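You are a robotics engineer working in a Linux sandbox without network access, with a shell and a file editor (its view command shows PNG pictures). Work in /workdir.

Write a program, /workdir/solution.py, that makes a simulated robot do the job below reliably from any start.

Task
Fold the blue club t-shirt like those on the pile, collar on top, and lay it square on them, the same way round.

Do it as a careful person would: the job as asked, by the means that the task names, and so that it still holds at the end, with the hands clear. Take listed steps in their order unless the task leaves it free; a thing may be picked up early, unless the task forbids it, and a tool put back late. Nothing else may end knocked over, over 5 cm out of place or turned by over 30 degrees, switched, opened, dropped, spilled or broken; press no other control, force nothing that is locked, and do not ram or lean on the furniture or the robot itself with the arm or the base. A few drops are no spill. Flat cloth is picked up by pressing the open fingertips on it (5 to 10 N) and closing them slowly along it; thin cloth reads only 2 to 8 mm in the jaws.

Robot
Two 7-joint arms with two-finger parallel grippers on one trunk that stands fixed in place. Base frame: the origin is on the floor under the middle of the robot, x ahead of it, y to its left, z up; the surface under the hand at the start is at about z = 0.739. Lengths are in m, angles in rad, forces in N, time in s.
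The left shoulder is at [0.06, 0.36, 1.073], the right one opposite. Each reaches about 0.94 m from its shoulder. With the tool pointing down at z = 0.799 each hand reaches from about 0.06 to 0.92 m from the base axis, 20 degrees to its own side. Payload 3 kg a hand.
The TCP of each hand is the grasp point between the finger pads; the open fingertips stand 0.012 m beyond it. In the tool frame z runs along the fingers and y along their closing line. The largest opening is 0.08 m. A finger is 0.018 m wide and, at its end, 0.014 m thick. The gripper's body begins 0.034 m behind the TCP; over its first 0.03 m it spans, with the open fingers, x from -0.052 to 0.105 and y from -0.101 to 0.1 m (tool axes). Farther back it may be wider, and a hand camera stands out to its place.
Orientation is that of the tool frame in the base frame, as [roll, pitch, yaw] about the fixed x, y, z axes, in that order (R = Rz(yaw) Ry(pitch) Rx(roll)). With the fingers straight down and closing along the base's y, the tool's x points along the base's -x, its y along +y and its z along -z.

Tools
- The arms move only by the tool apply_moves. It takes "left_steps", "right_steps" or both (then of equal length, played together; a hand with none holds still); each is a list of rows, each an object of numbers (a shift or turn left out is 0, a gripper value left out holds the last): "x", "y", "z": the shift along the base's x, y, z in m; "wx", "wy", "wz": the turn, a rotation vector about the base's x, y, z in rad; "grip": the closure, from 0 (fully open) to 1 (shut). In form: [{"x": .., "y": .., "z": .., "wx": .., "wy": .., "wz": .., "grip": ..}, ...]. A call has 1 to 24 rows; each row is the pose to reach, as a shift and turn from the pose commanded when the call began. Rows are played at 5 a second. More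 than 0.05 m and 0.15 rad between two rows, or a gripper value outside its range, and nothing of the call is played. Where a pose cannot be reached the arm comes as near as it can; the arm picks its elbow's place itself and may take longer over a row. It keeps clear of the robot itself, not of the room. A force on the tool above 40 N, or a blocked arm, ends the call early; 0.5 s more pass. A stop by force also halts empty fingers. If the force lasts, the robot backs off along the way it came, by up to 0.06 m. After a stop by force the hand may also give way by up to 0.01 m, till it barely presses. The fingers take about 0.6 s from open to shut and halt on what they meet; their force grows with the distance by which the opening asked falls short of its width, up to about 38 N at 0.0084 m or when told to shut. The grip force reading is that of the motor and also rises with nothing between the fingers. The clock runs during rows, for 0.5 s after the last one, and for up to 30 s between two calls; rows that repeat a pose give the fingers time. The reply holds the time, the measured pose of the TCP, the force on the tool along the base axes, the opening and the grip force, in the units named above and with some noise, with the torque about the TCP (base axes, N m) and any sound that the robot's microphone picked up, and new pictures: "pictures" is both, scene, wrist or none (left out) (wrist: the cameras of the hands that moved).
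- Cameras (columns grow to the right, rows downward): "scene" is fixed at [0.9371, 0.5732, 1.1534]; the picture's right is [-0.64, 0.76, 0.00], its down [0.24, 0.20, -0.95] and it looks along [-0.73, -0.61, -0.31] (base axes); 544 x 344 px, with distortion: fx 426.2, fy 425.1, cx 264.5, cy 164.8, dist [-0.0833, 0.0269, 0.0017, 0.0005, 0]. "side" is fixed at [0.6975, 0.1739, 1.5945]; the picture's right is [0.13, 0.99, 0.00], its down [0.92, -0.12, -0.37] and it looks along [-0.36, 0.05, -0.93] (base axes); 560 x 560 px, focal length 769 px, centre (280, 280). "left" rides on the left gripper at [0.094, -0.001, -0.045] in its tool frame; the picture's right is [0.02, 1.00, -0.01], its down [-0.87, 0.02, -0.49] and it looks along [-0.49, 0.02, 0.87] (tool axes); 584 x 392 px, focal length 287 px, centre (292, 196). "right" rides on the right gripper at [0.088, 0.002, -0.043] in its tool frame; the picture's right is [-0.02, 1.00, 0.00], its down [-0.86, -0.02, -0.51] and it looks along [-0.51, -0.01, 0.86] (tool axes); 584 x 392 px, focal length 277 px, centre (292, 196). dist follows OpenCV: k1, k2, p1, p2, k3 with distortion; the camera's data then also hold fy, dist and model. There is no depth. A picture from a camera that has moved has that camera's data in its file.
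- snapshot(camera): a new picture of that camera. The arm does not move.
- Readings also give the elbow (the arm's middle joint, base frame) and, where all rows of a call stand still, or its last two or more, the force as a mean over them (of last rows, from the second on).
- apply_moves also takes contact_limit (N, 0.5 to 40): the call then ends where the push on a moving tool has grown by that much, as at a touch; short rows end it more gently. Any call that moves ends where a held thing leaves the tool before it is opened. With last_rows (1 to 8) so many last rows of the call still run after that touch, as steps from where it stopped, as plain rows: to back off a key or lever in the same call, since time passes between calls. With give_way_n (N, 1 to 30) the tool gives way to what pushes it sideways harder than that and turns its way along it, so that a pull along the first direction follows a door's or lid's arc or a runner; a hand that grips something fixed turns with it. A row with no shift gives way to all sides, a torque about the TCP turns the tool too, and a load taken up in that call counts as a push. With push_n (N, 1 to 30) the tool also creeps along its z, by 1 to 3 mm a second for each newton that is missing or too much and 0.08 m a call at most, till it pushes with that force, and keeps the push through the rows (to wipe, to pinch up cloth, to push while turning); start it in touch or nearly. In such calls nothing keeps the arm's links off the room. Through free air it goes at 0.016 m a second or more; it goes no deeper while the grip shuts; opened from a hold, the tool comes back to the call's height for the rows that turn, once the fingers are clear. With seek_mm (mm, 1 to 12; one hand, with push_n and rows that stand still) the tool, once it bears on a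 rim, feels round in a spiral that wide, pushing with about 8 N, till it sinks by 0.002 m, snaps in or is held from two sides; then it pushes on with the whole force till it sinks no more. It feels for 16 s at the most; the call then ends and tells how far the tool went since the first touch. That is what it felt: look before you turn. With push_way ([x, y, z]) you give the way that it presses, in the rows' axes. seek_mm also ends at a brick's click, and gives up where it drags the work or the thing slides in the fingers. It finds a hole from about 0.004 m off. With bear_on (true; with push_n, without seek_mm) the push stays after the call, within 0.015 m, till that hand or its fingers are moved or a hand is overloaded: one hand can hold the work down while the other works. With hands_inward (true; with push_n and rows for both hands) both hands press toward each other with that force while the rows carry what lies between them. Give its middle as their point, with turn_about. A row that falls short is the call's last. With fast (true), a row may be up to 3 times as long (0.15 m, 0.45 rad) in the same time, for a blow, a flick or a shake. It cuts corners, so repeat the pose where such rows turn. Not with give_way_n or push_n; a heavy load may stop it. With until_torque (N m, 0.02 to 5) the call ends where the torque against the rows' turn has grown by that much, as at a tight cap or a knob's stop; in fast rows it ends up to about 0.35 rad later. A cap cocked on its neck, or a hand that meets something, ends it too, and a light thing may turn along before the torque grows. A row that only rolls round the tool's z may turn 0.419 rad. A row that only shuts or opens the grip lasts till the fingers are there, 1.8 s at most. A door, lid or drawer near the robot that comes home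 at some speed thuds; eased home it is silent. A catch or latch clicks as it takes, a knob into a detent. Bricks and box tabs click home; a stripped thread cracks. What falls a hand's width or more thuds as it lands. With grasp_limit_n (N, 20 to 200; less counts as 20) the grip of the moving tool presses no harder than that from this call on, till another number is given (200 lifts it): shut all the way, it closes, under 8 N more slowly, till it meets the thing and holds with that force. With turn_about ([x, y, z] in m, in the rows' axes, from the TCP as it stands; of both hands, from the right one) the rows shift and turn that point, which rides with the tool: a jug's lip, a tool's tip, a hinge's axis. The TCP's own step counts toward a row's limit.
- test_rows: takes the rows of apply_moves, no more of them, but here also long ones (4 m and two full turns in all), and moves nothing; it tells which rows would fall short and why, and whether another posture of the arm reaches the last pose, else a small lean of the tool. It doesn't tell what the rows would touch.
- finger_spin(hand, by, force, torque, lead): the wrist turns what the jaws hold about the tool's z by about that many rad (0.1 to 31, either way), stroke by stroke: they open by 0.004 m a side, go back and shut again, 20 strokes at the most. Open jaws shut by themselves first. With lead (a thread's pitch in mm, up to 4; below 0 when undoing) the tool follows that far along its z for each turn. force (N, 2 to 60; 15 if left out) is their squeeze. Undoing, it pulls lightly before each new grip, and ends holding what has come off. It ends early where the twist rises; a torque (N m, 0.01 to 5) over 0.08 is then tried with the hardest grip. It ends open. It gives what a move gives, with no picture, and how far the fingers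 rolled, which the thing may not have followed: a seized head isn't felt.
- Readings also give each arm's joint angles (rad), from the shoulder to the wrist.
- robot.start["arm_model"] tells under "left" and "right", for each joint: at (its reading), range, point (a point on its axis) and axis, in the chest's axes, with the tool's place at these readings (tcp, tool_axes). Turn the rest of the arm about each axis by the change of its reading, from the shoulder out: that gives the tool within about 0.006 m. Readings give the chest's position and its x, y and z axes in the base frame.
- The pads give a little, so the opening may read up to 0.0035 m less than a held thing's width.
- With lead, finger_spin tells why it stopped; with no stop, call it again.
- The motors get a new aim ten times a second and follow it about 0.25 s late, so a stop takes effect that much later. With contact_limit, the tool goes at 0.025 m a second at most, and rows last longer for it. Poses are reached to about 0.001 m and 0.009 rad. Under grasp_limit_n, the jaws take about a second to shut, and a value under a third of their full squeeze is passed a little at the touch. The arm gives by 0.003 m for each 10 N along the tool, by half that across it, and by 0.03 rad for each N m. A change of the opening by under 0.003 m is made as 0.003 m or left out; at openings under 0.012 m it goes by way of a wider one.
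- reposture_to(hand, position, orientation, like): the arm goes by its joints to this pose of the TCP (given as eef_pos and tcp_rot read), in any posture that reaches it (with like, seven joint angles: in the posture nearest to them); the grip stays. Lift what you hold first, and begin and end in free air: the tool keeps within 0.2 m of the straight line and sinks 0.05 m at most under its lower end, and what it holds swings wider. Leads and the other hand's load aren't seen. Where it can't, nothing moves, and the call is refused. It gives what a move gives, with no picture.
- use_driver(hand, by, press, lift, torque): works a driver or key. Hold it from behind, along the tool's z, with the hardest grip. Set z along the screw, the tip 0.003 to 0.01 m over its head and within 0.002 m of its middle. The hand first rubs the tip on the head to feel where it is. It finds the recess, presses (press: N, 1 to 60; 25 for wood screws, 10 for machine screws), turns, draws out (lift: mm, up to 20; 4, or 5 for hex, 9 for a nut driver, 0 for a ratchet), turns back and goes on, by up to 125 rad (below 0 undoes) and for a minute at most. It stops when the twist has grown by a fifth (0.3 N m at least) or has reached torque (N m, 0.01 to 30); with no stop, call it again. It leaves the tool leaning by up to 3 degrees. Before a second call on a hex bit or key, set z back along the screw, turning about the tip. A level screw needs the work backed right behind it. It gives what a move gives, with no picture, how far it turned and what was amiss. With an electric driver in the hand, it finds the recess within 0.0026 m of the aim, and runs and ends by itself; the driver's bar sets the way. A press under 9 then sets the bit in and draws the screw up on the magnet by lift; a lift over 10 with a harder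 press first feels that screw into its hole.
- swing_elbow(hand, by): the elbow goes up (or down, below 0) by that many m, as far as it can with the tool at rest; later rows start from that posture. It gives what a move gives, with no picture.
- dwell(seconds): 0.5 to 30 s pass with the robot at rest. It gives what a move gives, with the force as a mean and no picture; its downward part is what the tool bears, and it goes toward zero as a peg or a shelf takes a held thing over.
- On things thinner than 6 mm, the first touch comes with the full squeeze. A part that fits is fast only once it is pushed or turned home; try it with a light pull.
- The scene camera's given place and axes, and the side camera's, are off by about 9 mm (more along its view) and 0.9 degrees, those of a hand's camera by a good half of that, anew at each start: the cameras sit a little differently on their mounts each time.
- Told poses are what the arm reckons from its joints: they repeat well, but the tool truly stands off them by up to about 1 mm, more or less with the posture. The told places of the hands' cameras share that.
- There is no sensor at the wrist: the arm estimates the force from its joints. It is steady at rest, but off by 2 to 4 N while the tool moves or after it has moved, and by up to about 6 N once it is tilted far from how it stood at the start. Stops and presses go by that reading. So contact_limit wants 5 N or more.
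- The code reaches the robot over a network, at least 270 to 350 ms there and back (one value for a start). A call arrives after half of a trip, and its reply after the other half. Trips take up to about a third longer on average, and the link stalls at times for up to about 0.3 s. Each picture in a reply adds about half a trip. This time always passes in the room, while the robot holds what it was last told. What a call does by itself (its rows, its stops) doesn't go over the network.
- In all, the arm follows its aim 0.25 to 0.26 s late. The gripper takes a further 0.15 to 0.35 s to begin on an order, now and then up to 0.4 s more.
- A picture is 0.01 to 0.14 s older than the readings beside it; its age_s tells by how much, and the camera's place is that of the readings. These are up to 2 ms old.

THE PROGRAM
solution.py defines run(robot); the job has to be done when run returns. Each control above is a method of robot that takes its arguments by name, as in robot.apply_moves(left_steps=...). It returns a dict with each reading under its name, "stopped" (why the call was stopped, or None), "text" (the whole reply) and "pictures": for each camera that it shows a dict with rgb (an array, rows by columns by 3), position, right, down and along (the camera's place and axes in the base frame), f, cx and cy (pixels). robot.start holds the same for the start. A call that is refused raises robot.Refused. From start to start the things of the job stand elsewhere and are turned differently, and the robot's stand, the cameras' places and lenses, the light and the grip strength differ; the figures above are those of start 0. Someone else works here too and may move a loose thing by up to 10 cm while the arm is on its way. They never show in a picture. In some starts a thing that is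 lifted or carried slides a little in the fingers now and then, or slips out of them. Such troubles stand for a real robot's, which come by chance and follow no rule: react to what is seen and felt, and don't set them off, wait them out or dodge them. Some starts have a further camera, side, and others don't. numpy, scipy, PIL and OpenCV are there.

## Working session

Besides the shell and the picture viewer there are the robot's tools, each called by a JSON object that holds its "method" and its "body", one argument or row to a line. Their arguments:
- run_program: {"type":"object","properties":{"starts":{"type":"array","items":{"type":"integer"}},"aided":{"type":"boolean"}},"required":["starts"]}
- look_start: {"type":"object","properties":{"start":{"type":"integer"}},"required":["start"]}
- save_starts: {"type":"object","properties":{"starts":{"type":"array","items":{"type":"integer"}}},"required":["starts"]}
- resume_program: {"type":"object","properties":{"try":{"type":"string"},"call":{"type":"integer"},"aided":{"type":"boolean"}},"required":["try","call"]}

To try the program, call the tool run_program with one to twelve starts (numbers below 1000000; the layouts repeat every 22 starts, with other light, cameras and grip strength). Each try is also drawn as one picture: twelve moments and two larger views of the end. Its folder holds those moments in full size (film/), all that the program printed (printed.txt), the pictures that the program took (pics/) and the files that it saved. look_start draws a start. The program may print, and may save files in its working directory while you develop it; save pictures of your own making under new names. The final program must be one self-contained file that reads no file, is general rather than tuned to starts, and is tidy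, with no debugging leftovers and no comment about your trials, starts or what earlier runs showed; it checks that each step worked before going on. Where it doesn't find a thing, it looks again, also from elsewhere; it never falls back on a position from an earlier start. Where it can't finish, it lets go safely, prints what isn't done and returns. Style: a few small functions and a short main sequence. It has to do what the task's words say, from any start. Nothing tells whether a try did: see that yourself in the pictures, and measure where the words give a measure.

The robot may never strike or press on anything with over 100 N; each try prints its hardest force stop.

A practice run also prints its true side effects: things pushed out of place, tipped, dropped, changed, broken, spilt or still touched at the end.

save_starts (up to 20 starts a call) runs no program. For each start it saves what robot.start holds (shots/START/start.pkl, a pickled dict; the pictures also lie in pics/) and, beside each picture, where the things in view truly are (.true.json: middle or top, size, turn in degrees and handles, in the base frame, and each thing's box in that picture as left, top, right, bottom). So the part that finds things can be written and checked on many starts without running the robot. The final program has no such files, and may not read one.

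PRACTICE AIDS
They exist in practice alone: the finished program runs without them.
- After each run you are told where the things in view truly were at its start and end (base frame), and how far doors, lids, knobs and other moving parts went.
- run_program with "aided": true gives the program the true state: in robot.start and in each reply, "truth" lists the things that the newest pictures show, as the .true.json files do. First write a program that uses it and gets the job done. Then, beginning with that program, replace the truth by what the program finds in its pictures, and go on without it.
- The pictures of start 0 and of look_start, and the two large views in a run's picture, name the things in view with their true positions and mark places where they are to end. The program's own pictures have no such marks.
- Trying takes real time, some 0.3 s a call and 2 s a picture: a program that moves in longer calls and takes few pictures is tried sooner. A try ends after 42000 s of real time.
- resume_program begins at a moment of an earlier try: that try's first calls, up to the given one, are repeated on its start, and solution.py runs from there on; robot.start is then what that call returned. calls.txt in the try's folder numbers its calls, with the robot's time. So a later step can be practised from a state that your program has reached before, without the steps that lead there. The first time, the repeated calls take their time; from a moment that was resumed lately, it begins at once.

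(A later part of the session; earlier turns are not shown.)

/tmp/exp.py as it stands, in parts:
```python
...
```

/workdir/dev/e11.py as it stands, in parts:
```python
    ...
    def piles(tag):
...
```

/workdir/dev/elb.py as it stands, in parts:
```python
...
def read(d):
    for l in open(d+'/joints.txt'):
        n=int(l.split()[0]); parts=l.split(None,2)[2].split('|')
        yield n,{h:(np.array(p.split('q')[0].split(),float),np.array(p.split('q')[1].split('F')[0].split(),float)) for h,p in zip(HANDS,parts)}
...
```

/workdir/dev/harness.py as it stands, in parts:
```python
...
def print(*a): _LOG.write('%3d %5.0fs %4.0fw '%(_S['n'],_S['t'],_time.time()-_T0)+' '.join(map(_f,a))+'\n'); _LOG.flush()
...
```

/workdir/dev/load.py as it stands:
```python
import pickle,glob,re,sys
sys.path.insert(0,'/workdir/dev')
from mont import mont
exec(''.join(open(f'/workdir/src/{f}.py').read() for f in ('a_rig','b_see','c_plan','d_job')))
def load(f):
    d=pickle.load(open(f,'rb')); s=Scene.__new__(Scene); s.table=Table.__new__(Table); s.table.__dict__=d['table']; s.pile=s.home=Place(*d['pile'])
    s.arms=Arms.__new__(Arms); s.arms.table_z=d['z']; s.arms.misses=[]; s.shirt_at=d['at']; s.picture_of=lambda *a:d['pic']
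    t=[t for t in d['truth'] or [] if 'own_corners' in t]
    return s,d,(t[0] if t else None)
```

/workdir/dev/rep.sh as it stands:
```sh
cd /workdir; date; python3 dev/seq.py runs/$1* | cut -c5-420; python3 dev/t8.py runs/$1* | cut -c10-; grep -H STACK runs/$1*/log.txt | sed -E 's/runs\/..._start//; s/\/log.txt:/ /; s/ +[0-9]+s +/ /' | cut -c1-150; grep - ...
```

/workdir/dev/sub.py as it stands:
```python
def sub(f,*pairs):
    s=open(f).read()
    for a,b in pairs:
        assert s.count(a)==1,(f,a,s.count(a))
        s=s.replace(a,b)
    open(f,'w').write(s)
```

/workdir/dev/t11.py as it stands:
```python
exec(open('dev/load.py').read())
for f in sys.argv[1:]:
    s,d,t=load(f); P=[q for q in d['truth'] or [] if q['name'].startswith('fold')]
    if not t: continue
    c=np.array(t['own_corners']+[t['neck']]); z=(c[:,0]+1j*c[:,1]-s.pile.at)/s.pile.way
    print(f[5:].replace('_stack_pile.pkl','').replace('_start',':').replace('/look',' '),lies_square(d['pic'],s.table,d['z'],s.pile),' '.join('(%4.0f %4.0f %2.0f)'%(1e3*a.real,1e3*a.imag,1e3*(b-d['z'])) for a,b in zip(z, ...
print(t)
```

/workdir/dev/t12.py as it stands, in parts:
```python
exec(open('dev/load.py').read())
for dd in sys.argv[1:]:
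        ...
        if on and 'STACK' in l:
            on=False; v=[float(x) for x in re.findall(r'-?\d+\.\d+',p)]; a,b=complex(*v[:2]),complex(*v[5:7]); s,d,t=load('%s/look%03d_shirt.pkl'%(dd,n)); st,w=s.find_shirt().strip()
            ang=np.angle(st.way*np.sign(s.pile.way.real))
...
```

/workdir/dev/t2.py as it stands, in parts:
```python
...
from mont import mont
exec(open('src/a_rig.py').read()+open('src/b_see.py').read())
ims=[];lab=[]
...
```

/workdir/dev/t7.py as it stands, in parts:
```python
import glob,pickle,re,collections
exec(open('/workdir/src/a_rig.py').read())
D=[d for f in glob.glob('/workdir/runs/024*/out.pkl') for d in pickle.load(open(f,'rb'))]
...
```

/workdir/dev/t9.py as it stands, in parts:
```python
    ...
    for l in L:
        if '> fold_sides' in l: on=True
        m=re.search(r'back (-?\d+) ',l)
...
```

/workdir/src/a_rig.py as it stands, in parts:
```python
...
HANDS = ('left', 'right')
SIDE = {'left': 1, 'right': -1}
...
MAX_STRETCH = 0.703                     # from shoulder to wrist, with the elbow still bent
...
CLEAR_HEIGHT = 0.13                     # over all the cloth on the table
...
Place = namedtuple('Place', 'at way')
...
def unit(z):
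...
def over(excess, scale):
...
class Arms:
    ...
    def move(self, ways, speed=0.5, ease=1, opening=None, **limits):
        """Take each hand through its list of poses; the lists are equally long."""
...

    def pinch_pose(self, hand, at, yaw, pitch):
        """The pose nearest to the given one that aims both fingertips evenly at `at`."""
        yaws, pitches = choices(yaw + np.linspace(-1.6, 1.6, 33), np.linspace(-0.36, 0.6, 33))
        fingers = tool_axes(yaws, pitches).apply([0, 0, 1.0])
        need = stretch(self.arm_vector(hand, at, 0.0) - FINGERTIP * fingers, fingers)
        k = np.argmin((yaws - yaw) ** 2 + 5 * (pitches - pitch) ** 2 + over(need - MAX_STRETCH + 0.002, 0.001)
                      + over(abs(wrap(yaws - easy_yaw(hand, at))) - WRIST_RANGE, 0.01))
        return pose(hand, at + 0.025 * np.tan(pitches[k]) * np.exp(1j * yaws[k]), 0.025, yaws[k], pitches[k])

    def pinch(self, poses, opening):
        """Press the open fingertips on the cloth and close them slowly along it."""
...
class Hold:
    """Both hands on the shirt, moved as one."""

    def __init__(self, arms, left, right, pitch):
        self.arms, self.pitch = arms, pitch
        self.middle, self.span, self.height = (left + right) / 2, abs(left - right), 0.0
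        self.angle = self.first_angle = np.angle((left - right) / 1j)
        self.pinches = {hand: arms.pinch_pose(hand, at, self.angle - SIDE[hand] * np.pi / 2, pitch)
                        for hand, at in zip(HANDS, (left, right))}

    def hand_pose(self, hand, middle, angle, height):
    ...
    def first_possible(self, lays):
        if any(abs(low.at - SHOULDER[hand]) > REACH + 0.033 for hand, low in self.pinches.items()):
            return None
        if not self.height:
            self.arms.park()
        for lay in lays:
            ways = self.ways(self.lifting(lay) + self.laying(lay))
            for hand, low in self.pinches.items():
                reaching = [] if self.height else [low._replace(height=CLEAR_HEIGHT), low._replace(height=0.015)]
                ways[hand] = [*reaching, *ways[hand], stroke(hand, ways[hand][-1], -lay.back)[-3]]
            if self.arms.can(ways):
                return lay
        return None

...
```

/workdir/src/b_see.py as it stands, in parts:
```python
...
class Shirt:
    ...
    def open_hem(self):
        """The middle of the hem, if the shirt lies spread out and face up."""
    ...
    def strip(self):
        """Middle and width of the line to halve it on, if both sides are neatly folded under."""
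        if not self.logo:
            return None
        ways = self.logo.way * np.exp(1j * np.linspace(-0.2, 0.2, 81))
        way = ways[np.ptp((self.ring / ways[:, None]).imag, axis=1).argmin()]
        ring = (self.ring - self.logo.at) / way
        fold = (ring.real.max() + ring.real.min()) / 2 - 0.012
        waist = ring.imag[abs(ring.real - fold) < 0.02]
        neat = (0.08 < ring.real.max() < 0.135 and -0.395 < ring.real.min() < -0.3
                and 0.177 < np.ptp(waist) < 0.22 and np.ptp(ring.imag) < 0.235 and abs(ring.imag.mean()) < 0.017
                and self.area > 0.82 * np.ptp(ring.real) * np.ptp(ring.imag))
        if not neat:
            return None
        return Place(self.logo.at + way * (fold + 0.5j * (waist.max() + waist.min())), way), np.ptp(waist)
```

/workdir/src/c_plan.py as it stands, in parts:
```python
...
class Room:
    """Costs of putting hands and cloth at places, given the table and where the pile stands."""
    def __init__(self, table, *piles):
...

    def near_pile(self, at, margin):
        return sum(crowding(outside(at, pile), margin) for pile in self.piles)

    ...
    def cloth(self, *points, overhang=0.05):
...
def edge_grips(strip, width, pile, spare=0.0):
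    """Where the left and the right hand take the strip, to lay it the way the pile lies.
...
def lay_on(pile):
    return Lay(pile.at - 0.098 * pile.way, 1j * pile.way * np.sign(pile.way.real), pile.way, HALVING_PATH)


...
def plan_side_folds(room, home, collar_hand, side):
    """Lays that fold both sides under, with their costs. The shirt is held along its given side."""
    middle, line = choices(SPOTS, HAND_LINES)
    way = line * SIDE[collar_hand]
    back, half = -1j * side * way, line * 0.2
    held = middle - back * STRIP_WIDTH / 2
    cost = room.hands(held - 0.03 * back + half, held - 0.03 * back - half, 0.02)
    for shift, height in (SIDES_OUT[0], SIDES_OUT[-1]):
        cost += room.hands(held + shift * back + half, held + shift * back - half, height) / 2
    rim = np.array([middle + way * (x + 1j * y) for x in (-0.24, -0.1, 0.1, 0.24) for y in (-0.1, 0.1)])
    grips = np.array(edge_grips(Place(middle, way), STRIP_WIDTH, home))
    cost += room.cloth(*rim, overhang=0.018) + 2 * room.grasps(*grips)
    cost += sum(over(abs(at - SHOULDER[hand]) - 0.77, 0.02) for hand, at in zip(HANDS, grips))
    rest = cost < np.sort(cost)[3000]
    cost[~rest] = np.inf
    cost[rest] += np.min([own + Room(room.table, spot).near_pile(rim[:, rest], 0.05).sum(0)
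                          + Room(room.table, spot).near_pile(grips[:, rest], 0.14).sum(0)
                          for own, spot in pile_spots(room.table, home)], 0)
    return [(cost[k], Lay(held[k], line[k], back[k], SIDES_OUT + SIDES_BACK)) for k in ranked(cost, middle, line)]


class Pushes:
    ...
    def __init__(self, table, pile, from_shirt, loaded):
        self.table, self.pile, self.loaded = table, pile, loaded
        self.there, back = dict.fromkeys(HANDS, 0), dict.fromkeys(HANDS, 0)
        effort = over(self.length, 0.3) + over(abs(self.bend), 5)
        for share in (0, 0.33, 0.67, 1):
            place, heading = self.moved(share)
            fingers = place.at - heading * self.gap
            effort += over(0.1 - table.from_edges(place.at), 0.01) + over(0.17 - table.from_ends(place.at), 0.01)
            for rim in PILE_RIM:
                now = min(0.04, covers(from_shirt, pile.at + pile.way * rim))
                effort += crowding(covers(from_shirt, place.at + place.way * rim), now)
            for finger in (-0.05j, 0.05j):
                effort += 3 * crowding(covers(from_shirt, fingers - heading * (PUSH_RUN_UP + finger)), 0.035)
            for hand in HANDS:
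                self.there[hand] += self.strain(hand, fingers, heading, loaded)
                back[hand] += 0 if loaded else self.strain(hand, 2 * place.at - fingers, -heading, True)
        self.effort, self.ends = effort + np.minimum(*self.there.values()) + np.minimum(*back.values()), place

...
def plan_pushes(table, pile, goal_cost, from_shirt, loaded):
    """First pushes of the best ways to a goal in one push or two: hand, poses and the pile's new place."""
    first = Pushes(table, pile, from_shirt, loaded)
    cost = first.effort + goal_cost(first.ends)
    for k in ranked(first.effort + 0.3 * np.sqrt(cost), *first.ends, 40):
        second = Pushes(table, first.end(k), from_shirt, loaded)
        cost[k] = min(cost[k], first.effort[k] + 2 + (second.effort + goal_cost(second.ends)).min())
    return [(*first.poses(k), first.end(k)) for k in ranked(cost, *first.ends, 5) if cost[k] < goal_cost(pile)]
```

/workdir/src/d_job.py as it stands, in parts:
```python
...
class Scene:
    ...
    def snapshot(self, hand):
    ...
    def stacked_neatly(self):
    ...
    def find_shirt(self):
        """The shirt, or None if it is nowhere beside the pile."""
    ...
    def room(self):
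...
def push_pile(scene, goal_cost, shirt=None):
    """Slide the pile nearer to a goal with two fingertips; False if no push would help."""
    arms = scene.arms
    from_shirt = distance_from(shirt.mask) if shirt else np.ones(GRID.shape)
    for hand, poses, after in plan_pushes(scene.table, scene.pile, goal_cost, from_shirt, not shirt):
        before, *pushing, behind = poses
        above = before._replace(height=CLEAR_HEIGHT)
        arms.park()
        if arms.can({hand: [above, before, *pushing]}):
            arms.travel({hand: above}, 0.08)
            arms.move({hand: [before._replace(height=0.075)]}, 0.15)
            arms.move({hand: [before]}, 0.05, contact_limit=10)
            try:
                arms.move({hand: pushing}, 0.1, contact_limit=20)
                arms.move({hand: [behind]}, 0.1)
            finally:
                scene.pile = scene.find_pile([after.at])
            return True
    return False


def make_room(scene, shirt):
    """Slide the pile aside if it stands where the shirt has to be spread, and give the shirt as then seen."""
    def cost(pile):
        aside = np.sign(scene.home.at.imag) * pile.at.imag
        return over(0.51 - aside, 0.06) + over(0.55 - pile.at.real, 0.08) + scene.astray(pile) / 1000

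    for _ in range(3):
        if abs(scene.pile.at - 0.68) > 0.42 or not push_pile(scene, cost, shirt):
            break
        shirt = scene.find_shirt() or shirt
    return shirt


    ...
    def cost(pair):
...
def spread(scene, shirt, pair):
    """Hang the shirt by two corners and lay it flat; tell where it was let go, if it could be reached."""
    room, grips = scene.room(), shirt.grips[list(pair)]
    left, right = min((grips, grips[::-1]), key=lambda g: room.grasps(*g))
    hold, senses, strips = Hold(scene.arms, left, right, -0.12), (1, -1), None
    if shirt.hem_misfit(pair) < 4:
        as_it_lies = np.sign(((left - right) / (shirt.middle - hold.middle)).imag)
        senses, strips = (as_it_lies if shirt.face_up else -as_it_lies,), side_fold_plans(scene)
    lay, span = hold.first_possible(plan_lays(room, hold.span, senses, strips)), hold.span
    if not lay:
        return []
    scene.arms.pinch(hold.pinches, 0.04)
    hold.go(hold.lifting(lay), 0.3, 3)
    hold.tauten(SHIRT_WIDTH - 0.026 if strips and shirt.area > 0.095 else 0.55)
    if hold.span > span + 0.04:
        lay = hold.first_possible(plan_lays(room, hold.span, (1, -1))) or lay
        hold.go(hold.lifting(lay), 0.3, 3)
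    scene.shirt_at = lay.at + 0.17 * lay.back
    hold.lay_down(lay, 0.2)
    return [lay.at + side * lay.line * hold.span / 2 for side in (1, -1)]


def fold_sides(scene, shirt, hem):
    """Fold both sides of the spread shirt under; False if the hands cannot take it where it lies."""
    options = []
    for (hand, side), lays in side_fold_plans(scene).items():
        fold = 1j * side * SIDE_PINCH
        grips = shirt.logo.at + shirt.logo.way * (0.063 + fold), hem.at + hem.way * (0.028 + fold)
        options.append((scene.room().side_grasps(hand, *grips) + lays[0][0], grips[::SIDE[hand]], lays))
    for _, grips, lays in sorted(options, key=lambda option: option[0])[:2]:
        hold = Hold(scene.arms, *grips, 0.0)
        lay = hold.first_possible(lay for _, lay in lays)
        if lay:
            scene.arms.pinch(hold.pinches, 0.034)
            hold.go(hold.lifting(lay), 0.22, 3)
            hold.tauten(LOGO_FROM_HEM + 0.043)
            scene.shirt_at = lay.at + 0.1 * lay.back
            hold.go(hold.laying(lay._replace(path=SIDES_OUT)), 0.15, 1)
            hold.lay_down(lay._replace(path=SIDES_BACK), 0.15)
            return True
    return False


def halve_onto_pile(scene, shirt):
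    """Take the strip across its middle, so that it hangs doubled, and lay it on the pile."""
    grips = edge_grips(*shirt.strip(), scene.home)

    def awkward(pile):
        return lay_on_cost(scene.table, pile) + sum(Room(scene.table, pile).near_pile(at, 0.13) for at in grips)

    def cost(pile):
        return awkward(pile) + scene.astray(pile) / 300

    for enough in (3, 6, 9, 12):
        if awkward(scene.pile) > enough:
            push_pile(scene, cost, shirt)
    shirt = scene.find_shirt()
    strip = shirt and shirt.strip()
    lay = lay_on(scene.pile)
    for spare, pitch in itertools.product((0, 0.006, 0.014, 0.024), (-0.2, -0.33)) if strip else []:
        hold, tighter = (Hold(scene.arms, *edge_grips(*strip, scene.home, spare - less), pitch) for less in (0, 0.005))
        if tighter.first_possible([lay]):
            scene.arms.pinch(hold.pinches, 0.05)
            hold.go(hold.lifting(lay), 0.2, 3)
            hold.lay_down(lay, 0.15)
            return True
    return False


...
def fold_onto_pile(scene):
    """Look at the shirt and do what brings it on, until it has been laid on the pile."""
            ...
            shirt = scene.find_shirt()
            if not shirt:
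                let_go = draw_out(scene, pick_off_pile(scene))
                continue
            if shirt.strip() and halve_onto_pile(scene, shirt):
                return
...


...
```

View /workdir/v/m.png

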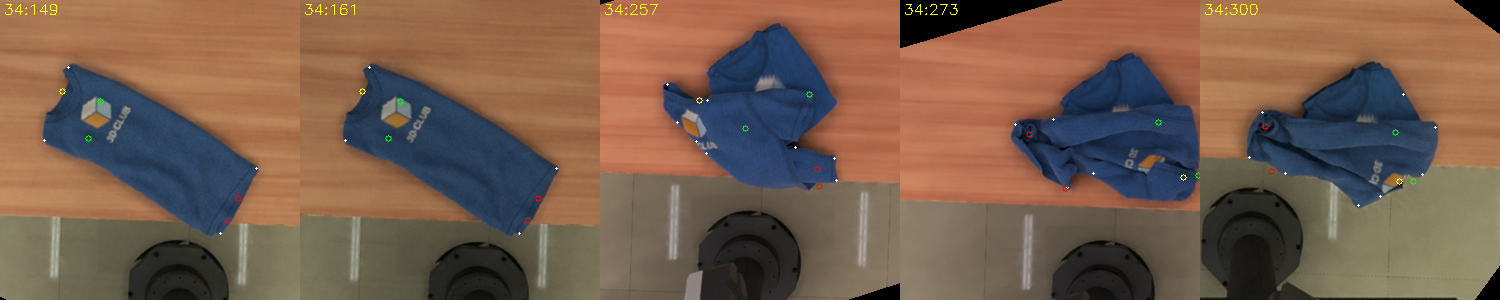

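```bash
cd /workdir; f(){ sed -n "/^$2/,/^$3/p" runs/044_start$1/log.txt | grep -vE "  = |> p" | sed -E 's/ +[0-9]+s +[0-9]+w//; s/ true .*//' | cut -c1-190; }; f 26 200 248; f 50 380 452; grep -B2 -A2 stopped runs/044_start38/log.txt | cut -c1-170 | head -8; python3 - <<'E'
import pickle
d=pickle.load(open('/workdir/runs/044_start26/state200.pkl','rb')); print(d['table'],d['pile'])
E
python3 dev/looks.py 4 330 0.4 $(ls runs/044_start26/look2[0-4]*.pkl)
```

```text
200 SHIRT (0.607,-0.104) area 0.079 up True hem 22.794 long 0.469 open None strip [P[(0.597,-0.098) -40] 0.185] 0.450
200 > halve_onto_pile
212 PILE P[(0.343,-0.515) -42]
223 PILE P[(0.336,-0.519) -43]
234 PILE P[(0.328,-0.524) -44]
245 PILE P[(0.319,-0.528) -45]
248 SHIRT (0.608,-0.104) area 0.079 up True hem 22.492 long 0.470 open None strip [P[(0.598,-0.098) -40] 0.185] 0.450
380 SHIRT (0.698,0.162) area 0.082 up True hem 23.551 long 0.495 open None strip [P[(0.694,0.141) 64] 0.188] 0.460
380 > halve_onto_pile
392 PILE P[(0.656,-0.207) 10]
395 SHIRT (0.698,0.161) area 0.082 up True hem 24.315 long 0.495 open None strip [P[(0.694,0.141) 64] 0.188] 0.460
397    short: test_rows left hand would fall short: row 3 (row 3: the arm would meet the other arm; short by 0.087 m and 0.0 rad; another posture of the arm reaches the last pose)
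397    short: test_rows right hand would fall short: row 2 (row 2: the arm would meet the other arm; short by 0.023 m and 0.07 rad; another posture of the arm reaches the last pose)
397   lay None span 0.102
398   lay Lay[(0.560,-0.224) line 10 back 10 [0.245 0.312]] span 0.102
408   pinch {l:[(0.636,0.169) 0.025 -0.455 -0.330] r:[(0.740,0.108) 0.025 1.087 -0.360]} {l:[49.900 0.100] r:[49.900 1.300]} [0.003 0.003]
408 Trying again: the fingertips met nothing
416 SHIRT (0.699,0.161) area 0.082 up True hem 23.405 long 0.491 open None strip [P[(0.697,0.141) 64] 0.190] 0.460
416 > halve_onto_pile
419 SHIRT (0.699,0.161) area 0.082 up True hem 24.228 long 0.491 open None strip [P[(0.696,0.141) 64] 0.189] 0.460
421    short: test_rows right hand would fall short: row 2, 3 (row 2: the arm would meet the other arm; short by 0.011 m and 0.035 rad; another posture of the arm reaches the last pose)
421   lay None span 0.102
422   lay Lay[(0.559,-0.224) line 10 back 10 [0.245 0.312]] span 0.102
423    short: apply_moves left hand out of reach, approached as far as the arm can: row 9 (row 9: the arm would meet the other arm; short by 0.01 m and 0.035 rad)
424    short: apply_moves right hand out of reach, approached as far as the arm can: row 4 (row 4: the arm would meet the other arm; short by 0.02 m and 0.0 rad)
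424   pinch {l:[(0.638,0.169) 0.025 -0.448 -0.330] r:[(0.738,0.115) 0.025 3.394 0.360]} {l:[49.900 0.200] r:[49.900 0.100]} [0.025 0.043]
424 Trying again: an arm fell short
425    short: apply_moves left hand out of reach, approached as far as the arm can: row 4 (row 4: the arm would meet the other arm; short by 0.014 m and 0.0 rad)
432 SHIRT (0.699,0.161) area 0.082 up True hem 23.930 long 0.491 open None strip [P[(0.696,0.141) 64] 0.189] 0.460
432 > halve_onto_pile
435 SHIRT (0.699,0.161) area 0.082 up True hem 24.221 long 0.491 open None strip [P[(0.696,0.141) 64] 0.189] 0.460
437    short: test_rows left hand would fall short: row 3 (row 3: the arm would meet the other arm; short by 0.087 m and 0.0 rad; another posture of the arm reaches the last pose)
437    short: test_rows right hand would fall short: row 2 (row 2: the arm would meet the other arm; short by 0.011 m and 0.035 rad; another posture of the arm reaches the last pose)
437   lay None span 0.102
438   lay Lay[(0.559,-0.224) line 10 back 10 [0.245 0.312]] span 0.102
439    short: apply_moves left hand out of reach, approached as far as the arm can: row 9 (row 9: the arm would meet the other arm; short by 0.023 m and 0.07 rad)
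443    stopped: stopped in row 2 (left hand): the arm was blocked (hand on the other arm); the commanded pose is now the measured one
443   pinch {l:[(0.638,0.169) 0.025 -0.454 -0.330] r:[(0.737,0.115) 0.025 3.287 0.360]} {l:[7.000 5.300] r:[6.400 10.000]} [0.002 0.005]
452 STACK False -0.143 0.125 -0.113 0.098 W [0.190 0.203 0.208 0.210] fill 0.859 [P[(-0.003,-0.015) 1]] [0.083]
 51   131s  458w   = [(0.500,0.500)]
 58   144s  479w SHIRT (0.522,0.363) area 0.051 up False hem 11.164 long 0.415 open None strip None 0.290
 63   158s  565w    stopped: stopped in row 5 (left hand): the force on the tool passed its limit at 40 N (the readings are from after the stop); the commanded pose is no
 64   159s  591w   pinch {l:[(0.621,0.185) 0.025 -1.088 0.000]} {l:[4.800 12.400] r:[80.100 0.100]} [0.012]
 64   159s  591w > draw_out
--
100   249s 1378w   lay Lay[(0.460,0.125) line -35 back -35 [0.280 0.524]] span 0.372
105   266s 1554w   pinch {l:[(0.582,0.053) 0.025 -0.882 -0.120] r:[(0.821,-0.238) 0.025 2.159 -0.090]} {l:[4.200 15.400] r:[6.400 2.200]} [0.015 0.014]
{'way': np.complex128(0.9902159962126372-0.13954311464423594j), 'near': np.float64(0.28331738575971077), 'far': np.float64(0.9916028289872169), 'right': np.float64(-0.642268802924598), 'left': np.float64(0.6772933981792342)} (np.complex128(0.4132216410998335-0.36329666274822j), np.complex128(0.9999982092892109-0.0018924635720539967j))
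```

View /workdir/v/m.png

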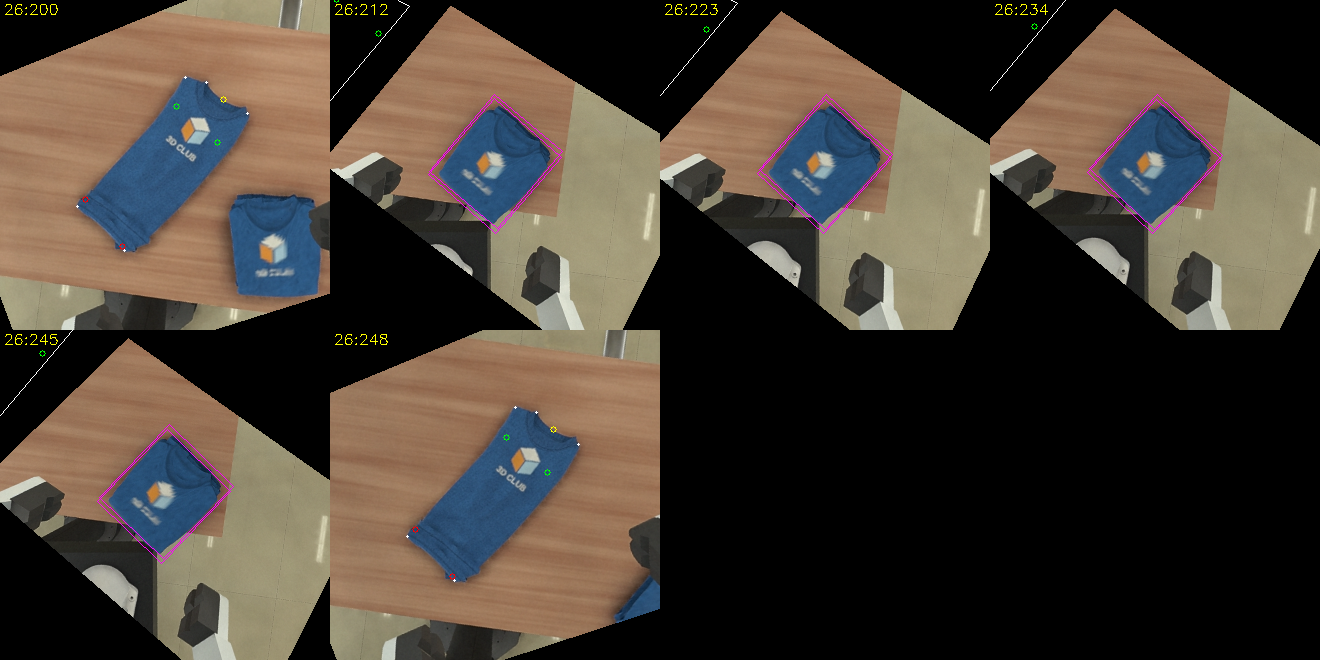

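```bash
cd /workdir && cp -r src /tmp/src_044 && python3 - <<'E'
exec(open('dev/sub.py').read())
sub('src/a_rig.py',
("""    def pinch_pose(self, hand, at, yaw, pitch):
""","""    def pinch_pose(self, hand, at, yaw, pitch, yaw_play=2.2):
"""),
("""        k = np.argmin((yaws - yaw) ** 2 + 5 * (pitches - pitch) ** 2 + over(need - MAX_STRETCH + 0.002, 0.001)
""","""        k = np.argmin(((yaws - yaw) / yaw_play) ** 2 + (pitches - pitch) ** 2 + over(need - MAX_STRETCH + 0.002, 0.002)
"""),
("""    def __init__(self, arms, left, right, pitch):
""","""    def __init__(self, arms, left, right, pitch, **play):
"""),
("""        self.pinches = {hand: arms.pinch_pose(hand, at, self.angle - SIDE[hand] * np.pi / 2, pitch)
                        for hand, at in zip(HANDS, (left, right))}
""","""        self.pinches = {hand: arms.pinch_pose(hand, at, self.angle - SIDE[hand] * np.pi / 2, pitch, **play)
                        for hand, at in zip(HANDS, (left, right))}
        self.in_the_way = [hand for hand in HANDS if self.span < 0.2 and self.pinches[hand].pitch > pitch + 0.05][:1]

    def take(self, opening):
        \"\"\"Pinch the cloth. A hand that must lean toward the other to reach goes first and then makes way.\"\"\"
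        for hand in self.in_the_way:
            self.arms.pinch({hand: self.pinches[hand]}, opening)
            self.arms.move({hand: [self.hand_pose(hand, self.middle, self.angle, 0.028)]}, 0.1)
        self.arms.pinch({hand: low for hand, low in self.pinches.items() if hand not in self.in_the_way}, opening)

    def reaching(self, hand):
        if hand in self.in_the_way:
            return [self.hand_pose(hand, self.middle, self.angle, 0.028)] * 2
        return [self.pinches[hand]._replace(height=height) for height in (CLEAR_HEIGHT, 0.015)]
"""),
("""            for hand, low in self.pinches.items():
                reaching = [] if self.height else [low._replace(height=CLEAR_HEIGHT), low._replace(height=0.015)]
""","""            for hand in HANDS:
                reaching = [] if self.height else self.reaching(hand)
"""))
sub('src/b_see.py',("/ 2 - 0.012\n","/ 2 - 0.004\n"))
sub('src/c_plan.py',
("""    cost[rest] += np.min([own + Room(room.table, spot).near_pile(rim[:, rest], 0.05).sum(0)
""","""    cost[rest] += np.min([own + room.pile_slid_to(spot).near_pile(rim[:, rest], 0.05).sum(0)
"""),
("""    def near_pile(self, at, margin):
""","""    def pile_slid_to(self, spot):
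        \"\"\"The room with the pile all along its way to a spot.\"\"\"
        return Room(self.table, *(Place(at, spot.way) for at in np.linspace(self.piles[0].at, spot.at, 4)[1:]))

    def near_pile(self, at, margin):
"""),
("first.effort[k] + 2 + (second.effort + goal_cost(second.ends)).min())","first.effort[k] + 2 + 1.25 * (second.effort + goal_cost(second.ends)).min())"),
("if cost[k] < goal_cost(pile)]","if cost[k] < 0.8 * goal_cost(pile)]"))
sub('src/d_job.py',
("    scene.arms.pinch(hold.pinches, 0.04)\n","    hold.take(0.04)\n"),
("scene.arms.pinch(hold.pinches, 0.034)","hold.take(0.034)"),
("scene.arms.pinch(hold.pinches, 0.05)","hold.take(0.05)"),
("""        hold, tighter = (Hold(scene.arms, *edge_grips(*strip, scene.home, spare - less), pitch) for less in (0, 0.005))
""","""        hold, tighter = (Hold(scene.arms, *edge_grips(*strip, scene.home, spare - less), pitch, yaw_play=0.4)
                         for less in (0, 0.007))
"""),
("""                arms.move({hand: pushing}, 0.1, contact_limit=20)
""","""                arms.move({hand: pushing}, 0.1, contact_limit=20)
                scene.pile = after
"""),
("""            if not shirt:
                let_go""","""            if not shirt:
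                if not troubles:
                    make_room(scene, None)
                let_go"""),
("        shirt = scene.find_shirt() or shirt\n","        shirt = shirt and (scene.find_shirt() or shirt)\n"))
E
cat > dev/mklay.py <<'E'
import pickle,glob,re
D={}
for d in sorted(glob.glob('/workdir/runs/0[2-9]*_start*')):
    f=sorted(glob.glob(d+'/state*.pkl'))
    if f:
        s=pickle.load(open(f[0],'rb'))
        if 'way' in s['table'] and isinstance(s['home'][0],complex): D[int(d.split('start')[1])]=(s['table'],s['home'],s['z'])
pickle.dump(dict(sorted(D.items())),open('/workdir/dev/layouts.pkl','wb')); print(len(D))
E
cp dev/layouts.pkl dev/layouts0.pkl; python3 dev/mklay.py; python3 dev/t3.py > /tmp/t3.txt; awk '{bad=0; for(i=1;i<=NF;i++){ if($i=="lay"&&$(i+1)>7)bad=1; if($i=="str"&&$(i+1)>16)bad=1; if($i=="pin"&&$(i+1)>8)bad=1; if($i=="back"&&($(i+1)>3||$(i+2)>8))bad=1; if($i=="p4")bad=1}; if(bad||$1==26)print}' /tmp/t3.txt; awk '{printf "%s:%s ",$1,$4}' /tmp/t3.txt
```

```text
45
 1 r0 near 0.28 | E0.47 pin  2.1 str 12.4 p2 lay  8.8 gap 0.038 0.16 back 2 0.7 R0.66 ov-0.03 | E0.47 pin  3.4 str 13.4 p2 lay 10.1 gap 0.035 0.20 back 2 2.7 R0.67 ov-0.05
 4 r0 near 0.29 | E0.31 pin  0.8 str  7.8 p2 lay  8.2 gap 0.050 0.17 back 2 1.2 R0.73 ov-0.01 | E0.47 pin  3.2 str  7.8 p2 lay  2.2 gap 0.031 0.16 back 2 0.0 R0.74 ov-0.02
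 6 r1 near 0.49 | E0.31 pin  4.7 str 27.1 p3 lay  8.1 gap 0.020 0.23 back 1 3.8 R0.80 ov0.02 | E0.31 pin  7.3 str 27.1 p1 lay  5.1 gap 0.022 0.24 back 1 2.0 R0.82 ov0.01
11 r1 near 0.52 | E0.31 pin  6.2 str 34.4 p3 lay  8.4 gap 0.034 0.26 back 2 0.9 R0.82 ov0.02 | E0.31 pin  7.3 str 34.4 p1 lay  7.5 gap 0.013 0.22 back 1 5.4 R0.81 ov0.03
14 r1 near 0.35 | E0.47 pin  3.9 str 11.5 p1 lay  2.1 gap 0.045 0.18 back 4 3.0 R0.73 ov0.01 | E0.47 pin  3.4 str 11.5 p1 lay  3.6 gap 0.045 0.21 back 2 2.6 R0.76 ov-0.02
19 r0 near 0.51 | E0.31 pin 15.5 str 32.5 p2 lay 13.5 gap 0.028 0.26 back 2 4.5 R0.79 ov0.03 | E0.31 pin  7.3 str 32.5 p4 lay 34.5 gap 0.032 0.27 back 2 2.8 R0.80 ov0.01
20 r0 near 0.35 | E0.47 pin  3.7 str 13.3 p2 lay  8.6 gap 0.038 0.22 back 2 2.7 R0.70 ov0.01 | E0.47 pin  4.9 str 11.6 p3 lay  6.8 gap 0.037 0.20 back 2 0.4 R0.73 ov0.00
23 r0 near 0.43 | E0.31 pin  3.6 str 17.2 p1 lay  5.0 gap 0.037 0.24 back 1 4.1 R0.79 ov0.00 | E0.47 pin  9.1 str 17.2 p2 lay  5.4 gap 0.032 0.23 back 1 0.7 R0.80 ov-0.02
26 r0 near 0.29 | E0.31 pin  0.8 str  7.7 p2 lay  4.0 gap 0.043 0.17 back 2 4.9 R0.74 ov-0.03 | E0.47 pin  3.2 str  7.7 p2 lay  4.4 gap 0.038 0.17 back 2 0.7 R0.74 ov-0.03
30 r1 near 0.28 | E0.47 pin  4.8 str  6.2 p3 lay  1.4 gap 0.031 0.16 back 2 1.8 R0.74 ov-0.08 | E0.47 pin  4.9 str  6.2 p2 lay  8.9 gap 0.033 0.18 back 2 1.3 R0.73 ov-0.07
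34 r0 near 0.50 | E0.37 pin 16.4 str 30.8 p1 lay 14.8 gap 0.014 0.17 back 1 1.6 R0.78 ov0.06 | E0.31 pin  4.7 str 30.8 p2 lay 11.0 gap -0.006 0.15 back 1 0.3 R0.80 ov0.03
36 r1 near 0.35 | E0.47 pin  3.9 str 11.5 p1 lay  1.8 gap 0.052 0.20 back 2 2.2 R0.76 ov0.00 | E0.47 pin  3.4 str 11.5 p1 lay  1.9 gap 0.050 0.18 back 4 2.6 R0.75 ov0.01
40 r1 near 0.26 | E0.47 pin  2.1 str  7.0 p2 lay  7.8 gap 0.031 0.17 back 2 0.3 R0.73 ov-0.08 | E0.47 pin  4.9 str  7.0 p2 lay  1.6 gap 0.037 0.19 back 2 1.1 R0.72 ov-0.07
41 r0 near 0.52 | E0.31 pin 15.5 str 34.0 p2 lay  5.9 gap 0.027 0.22 back 2 3.7 R0.82 ov0.04 | E0.31 pin  7.3 str 34.0 p3 lay  7.2 gap 0.022 0.26 back 2 2.1 R0.83 ov0.02
50 r1 near 0.49 | E0.31 pin  5.7 str 27.0 p1 lay  5.2 gap 0.026 0.24 back 1 2.7 R0.82 ov0.00 | E0.31 pin  5.3 str 27.0 p1 lay  5.3 gap 0.035 0.24 back 1 2.4 R0.82 ov0.01
55 r1 near 0.47 | E0.31 pin  3.3 str 23.0 p2 lay  6.6 gap 0.006 0.24 back 3 1.7 R0.80 ov0.00 | E0.31 pin  4.7 str 23.0 p1 lay  7.6 gap 0.036 0.26 back 1 1.4 R0.79 ov0.03
0:0.31 1:0.28 2:0.33 3:0.37 4:0.29 5:0.34 6:0.49 7:0.36 8:0.28 9:0.27 10:0.39 11:0.52 12:0.35 13:0.29 14:0.35 15:0.28 16:0.31 17:0.35 18:0.27 19:0.51 20:0.35 21:0.34 22:0.36 23:0.43 24:0.26 25:0.37 26:0.29 27:0.25 28:0.34 29:0.14 30:0.28 31:0.22 32:0.29 33:0.33 34:0.50 35:0.29 36:0.35 37:0.29 38:0.31 39:0.35 40:0.26 41:0.52 43:0.34 50:0.49 55:0.47 
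```

```bash
cd /workdir && sed -i 's/< 0.8 \* goal_cost(pile)/< 0.9 * goal_cost(pile)/' src/c_plan.py && cat > dev/e22.py <<'E'
def experiment(scene):
    global push_pile
    push_pile=lambda *a:False
    go=Hold.go
    def go2(s,*a):
        go(s,*a)
        if s.height>0.2: cv2.imwrite('side_hang.png',s.arms.robot.snapshot(camera='scene')['pictures']['scene']['rgb'][...,::-1])
    Hold.go=go2
    shirt=scene.find_shirt(); scene.find_shirt=lambda:shirt
    if halve_onto_pile(scene,shirt): scene.stacked_neatly()
E
echo "044_start41:168 044_start55:222 044_start23:154 044_start29:248" > dev/set2; python3 dev/multi.py dev/e22.py "" $(cat dev/set2)
```

```text
(no output)
```

{"method": "resume_program", "body": {
  "try": "044_start41",
  "call": 168,
  "aided": true
}}

```text
start 41: the program ran to its end; ended at 531 s after 32 calls; force stops 0; side effects: club pile was pushed out of place; picture: runs/045_start41/film.png
truly, at the start (base frame, m): blue club t-shirt middle [0.81, -0.019, 0.779], its own corners (two of the hem, then the upper outer ends) [[0.757, 0.042, 0.751], [0.785, -0.036, 0.754], [0.752, -0.083, 0.751], [0.814, 0.086, 0.751]], the middle of its top edge [0.878, -0.095, 0.759], 18% lying open; folded club t-shirt middle [0.735, -0.458, 0.781], turned -100.0 degrees; folded club t-shirt middle [0.745, -0.465, 0.76], turned -103.0 degrees
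truly, at the end (base frame, m): blue club t-shirt middle [0.623, -0.252, 0.809], its own corners (two of the hem, then the upper outer ends) [[0.719, -0.143, 0.793], [0.724, -0.242, 0.797], [0.66, -0.207, 0.809], [0.679, -0.253, 0.822]], the middle of its top edge [0.727, -0.237, 0.798], 26% lying open
```

```bash
cd /workdir; cat > dev/hv.sh <<'E'
cd /workdir; d=$(ls -d runs/* | tail -1); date; grep -vE "SHIRT|END|FROM|  = |> " $d/log.txt | sed -E 's/^ *[0-9]+ +[0-9]+s +[0-9]+w//; s/Lay\[.*\]\]//; s/; short by.*//' | cut -c1-170; python3 dev/t11.py $d/look*stack* | head -n -1
E
sh dev/hv.sh; python3 dev/looks.py 1 344 0.17 runs/045*/look*stack*; python3 -c "
import cv2,glob,numpy as np
cv2.imwrite('v/m.png',np.hstack([cv2.imread('v/m.png'),cv2.imread(glob.glob('runs/045*/side_hang.png')[0]),cv2.imread(glob.glob('runs/045*/side*stack.png')[0])]))"
```

```text
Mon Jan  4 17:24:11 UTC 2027
    short: test_rows left hand would fall short: row 2 (row 2: the arm would meet the other arm
    short: test_rows right hand would fall short: row 2 (row 2: the arm would meet the other arm
   lay None span 0.098
    short: test_rows left hand would fall short: row 2 (row 2: the arm would meet the other arm
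   lay None span 0.098
    short: test_rows left hand would fall short: row 2, 3 (row 2: the arm would meet the other arm
    short: test_rows right hand would fall short: row 2 (row 2: the arm would meet the other arm
   lay None span 0.110
    short: test_rows left hand would fall short: row 2 (row 2: the arm would meet the other arm
   lay None span 0.110
    short: test_rows left hand would fall short: row 2 (row 2: the arm would meet the other arm
   lay None span 0.126
   lay  span 0.126
   pinch {r:[(0.727,0.107) 0.025 2.745 0.480]} {l:[79.600 0.000] r:[6.900 16.800]} [0.019]
   pinch {l:[(0.609,0.173) 0.025 -0.496 -0.330]} {l:[3.900 24.500] r:[6.900 15.200]} [0.016]
 STACK True -0.131 0.118 -0.109 0.112 W [0.185 0.199 0.215 0.218] fill 0.864 [P[(0.010,-0.013) 2]] [0.085]
045:41 199 True ( 112   79 43) (  94  -19 47) (  39   30 59) (  47  -19 72) (  98  -15 48) 0 None 0.26
```

View /workdir/v/m.png

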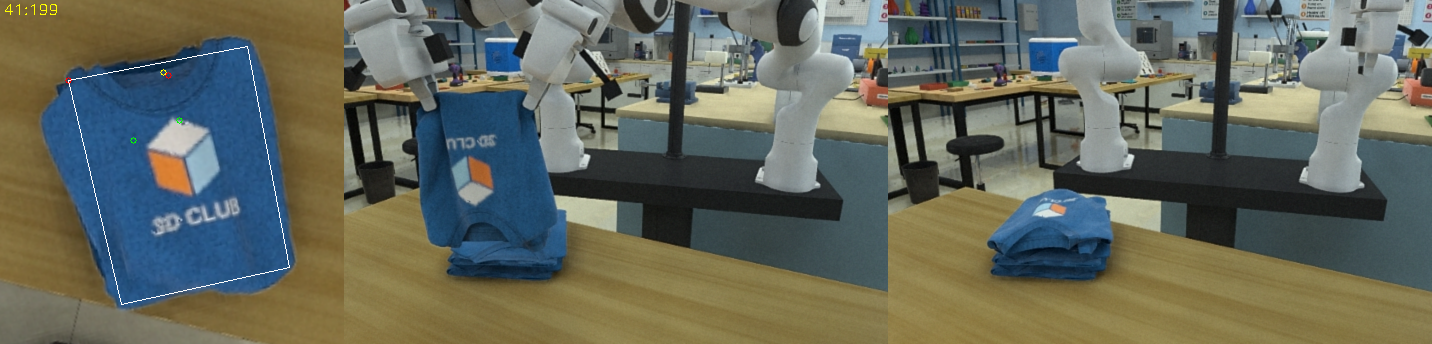

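```bash
cd /workdir; sed -i 's|/ 2 - 0.004$|/ 2 - 0.006|' src/b_see.py; sed -i 's/pile.at - 0.098 \* pile.way/pile.at - 0.096 * pile.way/' src/c_plan.py; python3 dev/looks.py 7 225 0.36 $(for s in 23:288 23:307 23:327 23:347 23:365 23:385 26:363 26:386 26:406 26:425 26:445 26:464 38:297 38:323 38:339 38:364 38:380 38:405 38:421 38:445 38:470 50:074 50:095 50:111 50:133 50:171 29:154 25:219; do ls runs/044_start${s%:*}/look${s#*:}_shirt*; done)
```

```text
(no output)
```

View /workdir/v/m.png

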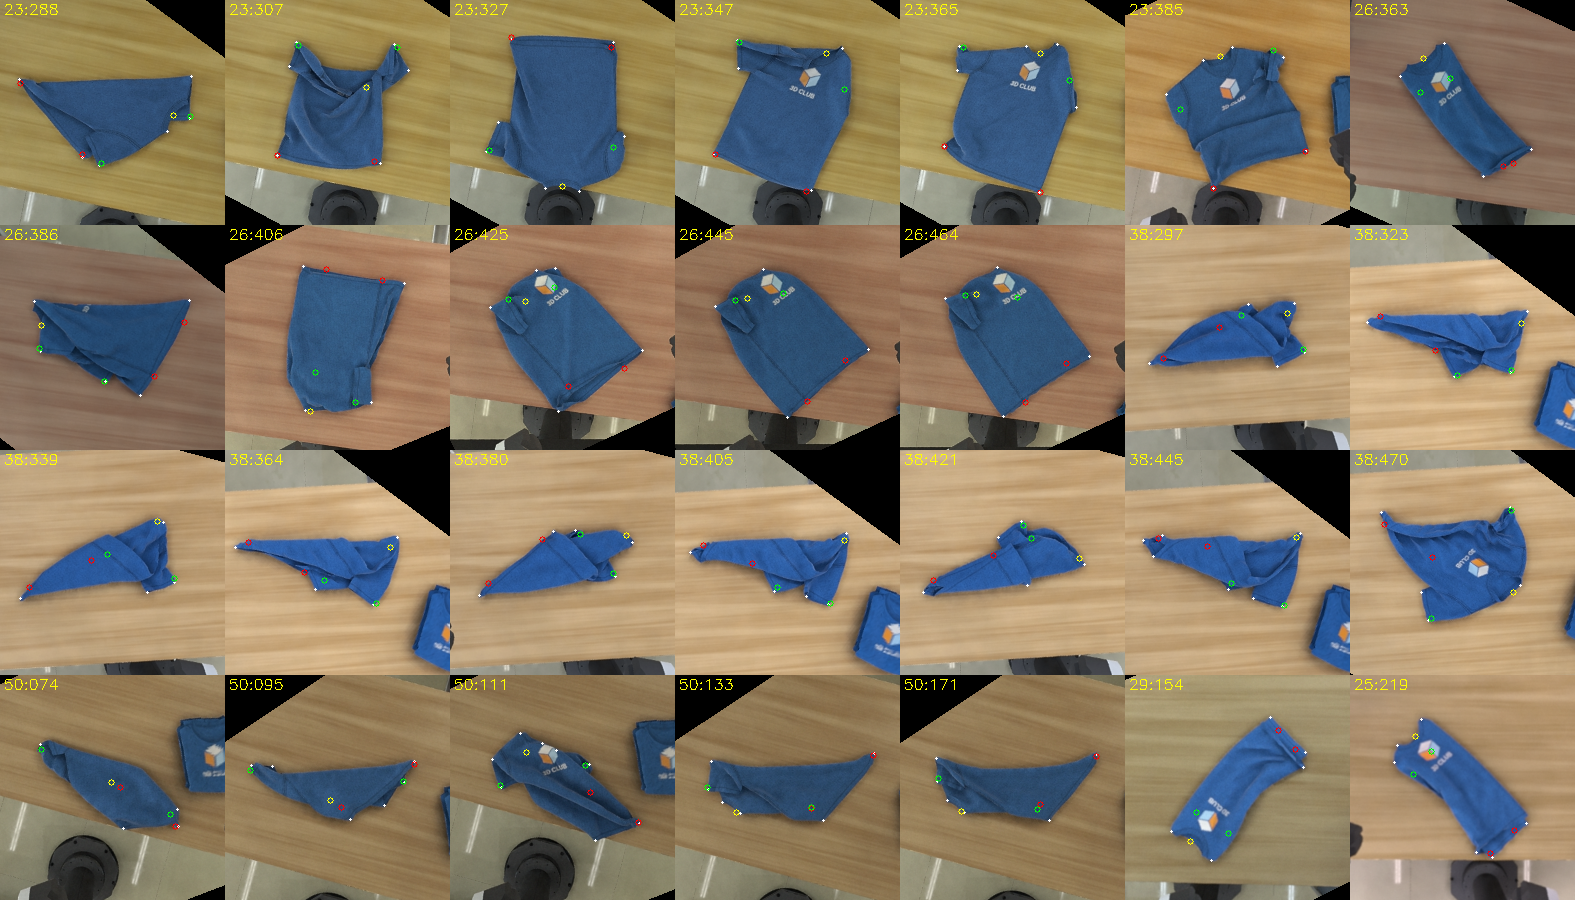

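```bash
cd /workdir; cat > dev/t13.py <<'E'
exec(open('dev/load.py').read())
R=[]
for dd in sys.argv[1:]:
    L=open(dd+'/log.txt').read().split('\n'); on=False
    J={int(l.split()[0]):l for l in open(dd+'/joints.txt')}
    def pull(n):
        if n not in J: return 0,0
        a,b=[[float(x) for x in re.findall(r'-?\d+\.?\d*',p)] for p in J[n].split('|')]; a=a[2:]
        d=complex(*a[:2])-complex(*b[:2]); return ((complex(*b[10:12])-complex(*a[10:12]))/unit(d)).real,abs(d)
    for l in L:
        if not on and 'SHIRT (' in l: n0=int(l.split()[0])
        if '> fold_sides' in l: on=True; nt=None
        m=re.search(r'back (-?\d+) .*span ([\d.]+)',l)
        if on and m: back=np.exp(1j*np.radians(int(m.group(1)))); span=float(m.group(2))
        if on and '  pinch' in l: v=[float(x) for x in re.findall(r'-?\d+\.\d+',l)]
        if on and 'taut' in l: nt=int(l.split()[0])
        if on and 'SHIRT (' in l:
            on=False; s,d,t=load('%s/look%03d_shirt.pkl'%(dd,int(l.split()[0]))); sh=s.find_shirt()
            s0=load('%s/look%03d_shirt.pkl'%(dd,n0))[0].find_shirt(); hem=s0.open_hem(); n0=int(l.split()[0])
            if not sh.logo or not nt or not hem: continue
            ways = sh.logo.way * np.exp(1j * np.linspace(-0.2, 0.2, 81))
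            way = ways[np.ptp((sh.ring / ways[:, None]).imag, axis=1).argmin()]
            r=(sh.ring-sh.logo.at)/way; sg=np.sign((back/way).imag); y=r.imag*sg
            e=np.array([(y[abs(r.real-x)<.008].min(),y[abs(r.real-x)<.008].max()) for x in (0.05,-0.13,-0.31)])*1e3
            off=(s0.logo.at-hem.at)/hem.way
            R.append((e[1,0]-e[[0,2],0].mean(),'%s %3d bow %3.0f %3.0f span0 %.3f pull %4.1f %4.1f %4.1f off %.3f %6.3f twist %5.2f len %.3f %.3f w %.1f %.1f'%(dd[5:].replace('_start',':'),n0,*(e[1]-e[[0,2]].mean(0)),span,pull(nt)[0],pull(nt+1)[0],pull(nt+2)[0],off.real,off.imag*sg,np.angle(s0.logo.way/hem.way)*sg,r.real.min(),r.real.max(),v[10],v[12])))
for _,l in sorted(R): print(l)
E
python3 dev/t13.py runs/04[0-4]*
```

```text
044:29 233 bow   1   3 span0 0.397 pull -0.9 -0.2 -0.2 off 0.368 -0.020 twist -0.07 len -0.383 0.107 w 3.4 2.5
044:50 380 bow   4  20 span0 0.249 pull  1.1 -1.4 -1.5 off 0.206  0.017 twist  0.08 len -0.351 0.120 w 3.5 1.9
040:22 178 bow   4   4 span0 0.388 pull  6.6  2.9  2.8 off 0.358  0.008 twist -0.06 len -0.372 0.113 w 3.8 4.8
044:30 205 bow   5   5 span0 0.373 pull  6.4  5.0  4.2 off 0.342  0.003 twist -0.05 len -0.352 0.115 w 3.1 4.3
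044:41 142 bow   7   9 span0 0.279 pull  3.1  0.0  1.7 off 0.242  0.044 twist -0.02 len -0.367 0.106 w 3.5 2.3
044:55 207 bow   7   6 span0 0.246 pull -0.5  1.4 -1.4 off 0.202 -0.005 twist  0.11 len -0.372 0.110 w 4.0 4.6
043:37 188 bow   7   5 span0 0.377 pull  4.2  4.4  2.7 off 0.340  0.018 twist  0.02 len -0.363 0.114 w 3.4 2.7
044:25 392 bow   8  10 span0 0.402 pull  0.0 -1.4 -0.7 off 0.365  0.015 twist  0.02 len -0.366 0.115 w 4.1 2.2
044:36 213 bow   8  13 span0 0.396 pull  1.4  1.4  0.7 off 0.353  0.005 twist  0.09 len -0.342 0.099 w 3.1 3.1
044:38 203 bow   9  11 span0 0.384 pull  2.9  0.9  1.0 off 0.338  0.039 twist  0.10 len -0.366 0.105 w 3.6 2.2
044:29 442 bow   9   2 span0 0.398 pull  1.3  3.2 -1.5 off 0.366  0.003 twist -0.03 len -0.376 0.109 w 3.4 3.2
042:22 178 bow   9   7 span0 0.391 pull  5.8  1.7  3.7 off 0.358  0.009 twist -0.02 len -0.368 0.114 w 3.5 4.8
044:26 200 bow   9   8 span0 0.358 pull  7.8 -0.6 -0.9 off 0.331 -0.028 twist -0.10 len -0.342 0.120 w 4.9 3.1
044:27 163 bow   9  16 span0 0.393 pull  1.3  2.1  2.2 off 0.360 -0.013 twist -0.02 len -0.366 0.112 w 3.3 2.0
044:41 335 bow  10   4 span0 0.293 pull  3.1  0.9  1.7 off 0.257 -0.006 twist  0.01 len -0.380 0.099 w 3.7 3.9
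041:37 188 bow  11  15 span0 0.379 pull  2.8  0.0  1.4 off 0.341  0.022 twist  0.02 len -0.342 0.116 w 3.4 3.1
044:55 412 bow  12   5 span0 0.262 pull -1.7 -0.9 -2.6 off 0.230  0.010 twist -0.04 len -0.370 0.104 w 3.8 3.9
044:34 149 bow  12  11 span0 0.263 pull  1.9  0.0  0.9 off 0.231  0.009 twist -0.03 len -0.375 0.107 w 3.2 3.5
044:23 139 bow  12   4 span0 0.400 pull  0.6  2.2  0.5 off 0.360  0.022 twist  0.05 len -0.378 0.114 w 3.5 3.2
044:23 408 bow  17   8 span0 0.315 pull  2.2  0.6 -2.1 off 0.277  0.006 twist  0.03 len -0.368 0.123 w 3.5 3.2
044:26 363 bow  18  12 span0 0.399 pull  1.5  2.7  1.5 off 0.365 -0.012 twist -0.00 len -0.353 0.108 w 3.4 2.5
044:25 219 bow  27   9 span0 0.400 pull -1.4 -1.4 -1.4 off 0.365  0.005 twist  0.00 len -0.391 0.090 w 2.2 3.0
044:29 154 bow  33  13 span0 0.404 pull  2.8  1.4 -0.0 off 0.364  0.017 twist  0.05 len -0.381 0.107 w 3.4 3.6
```

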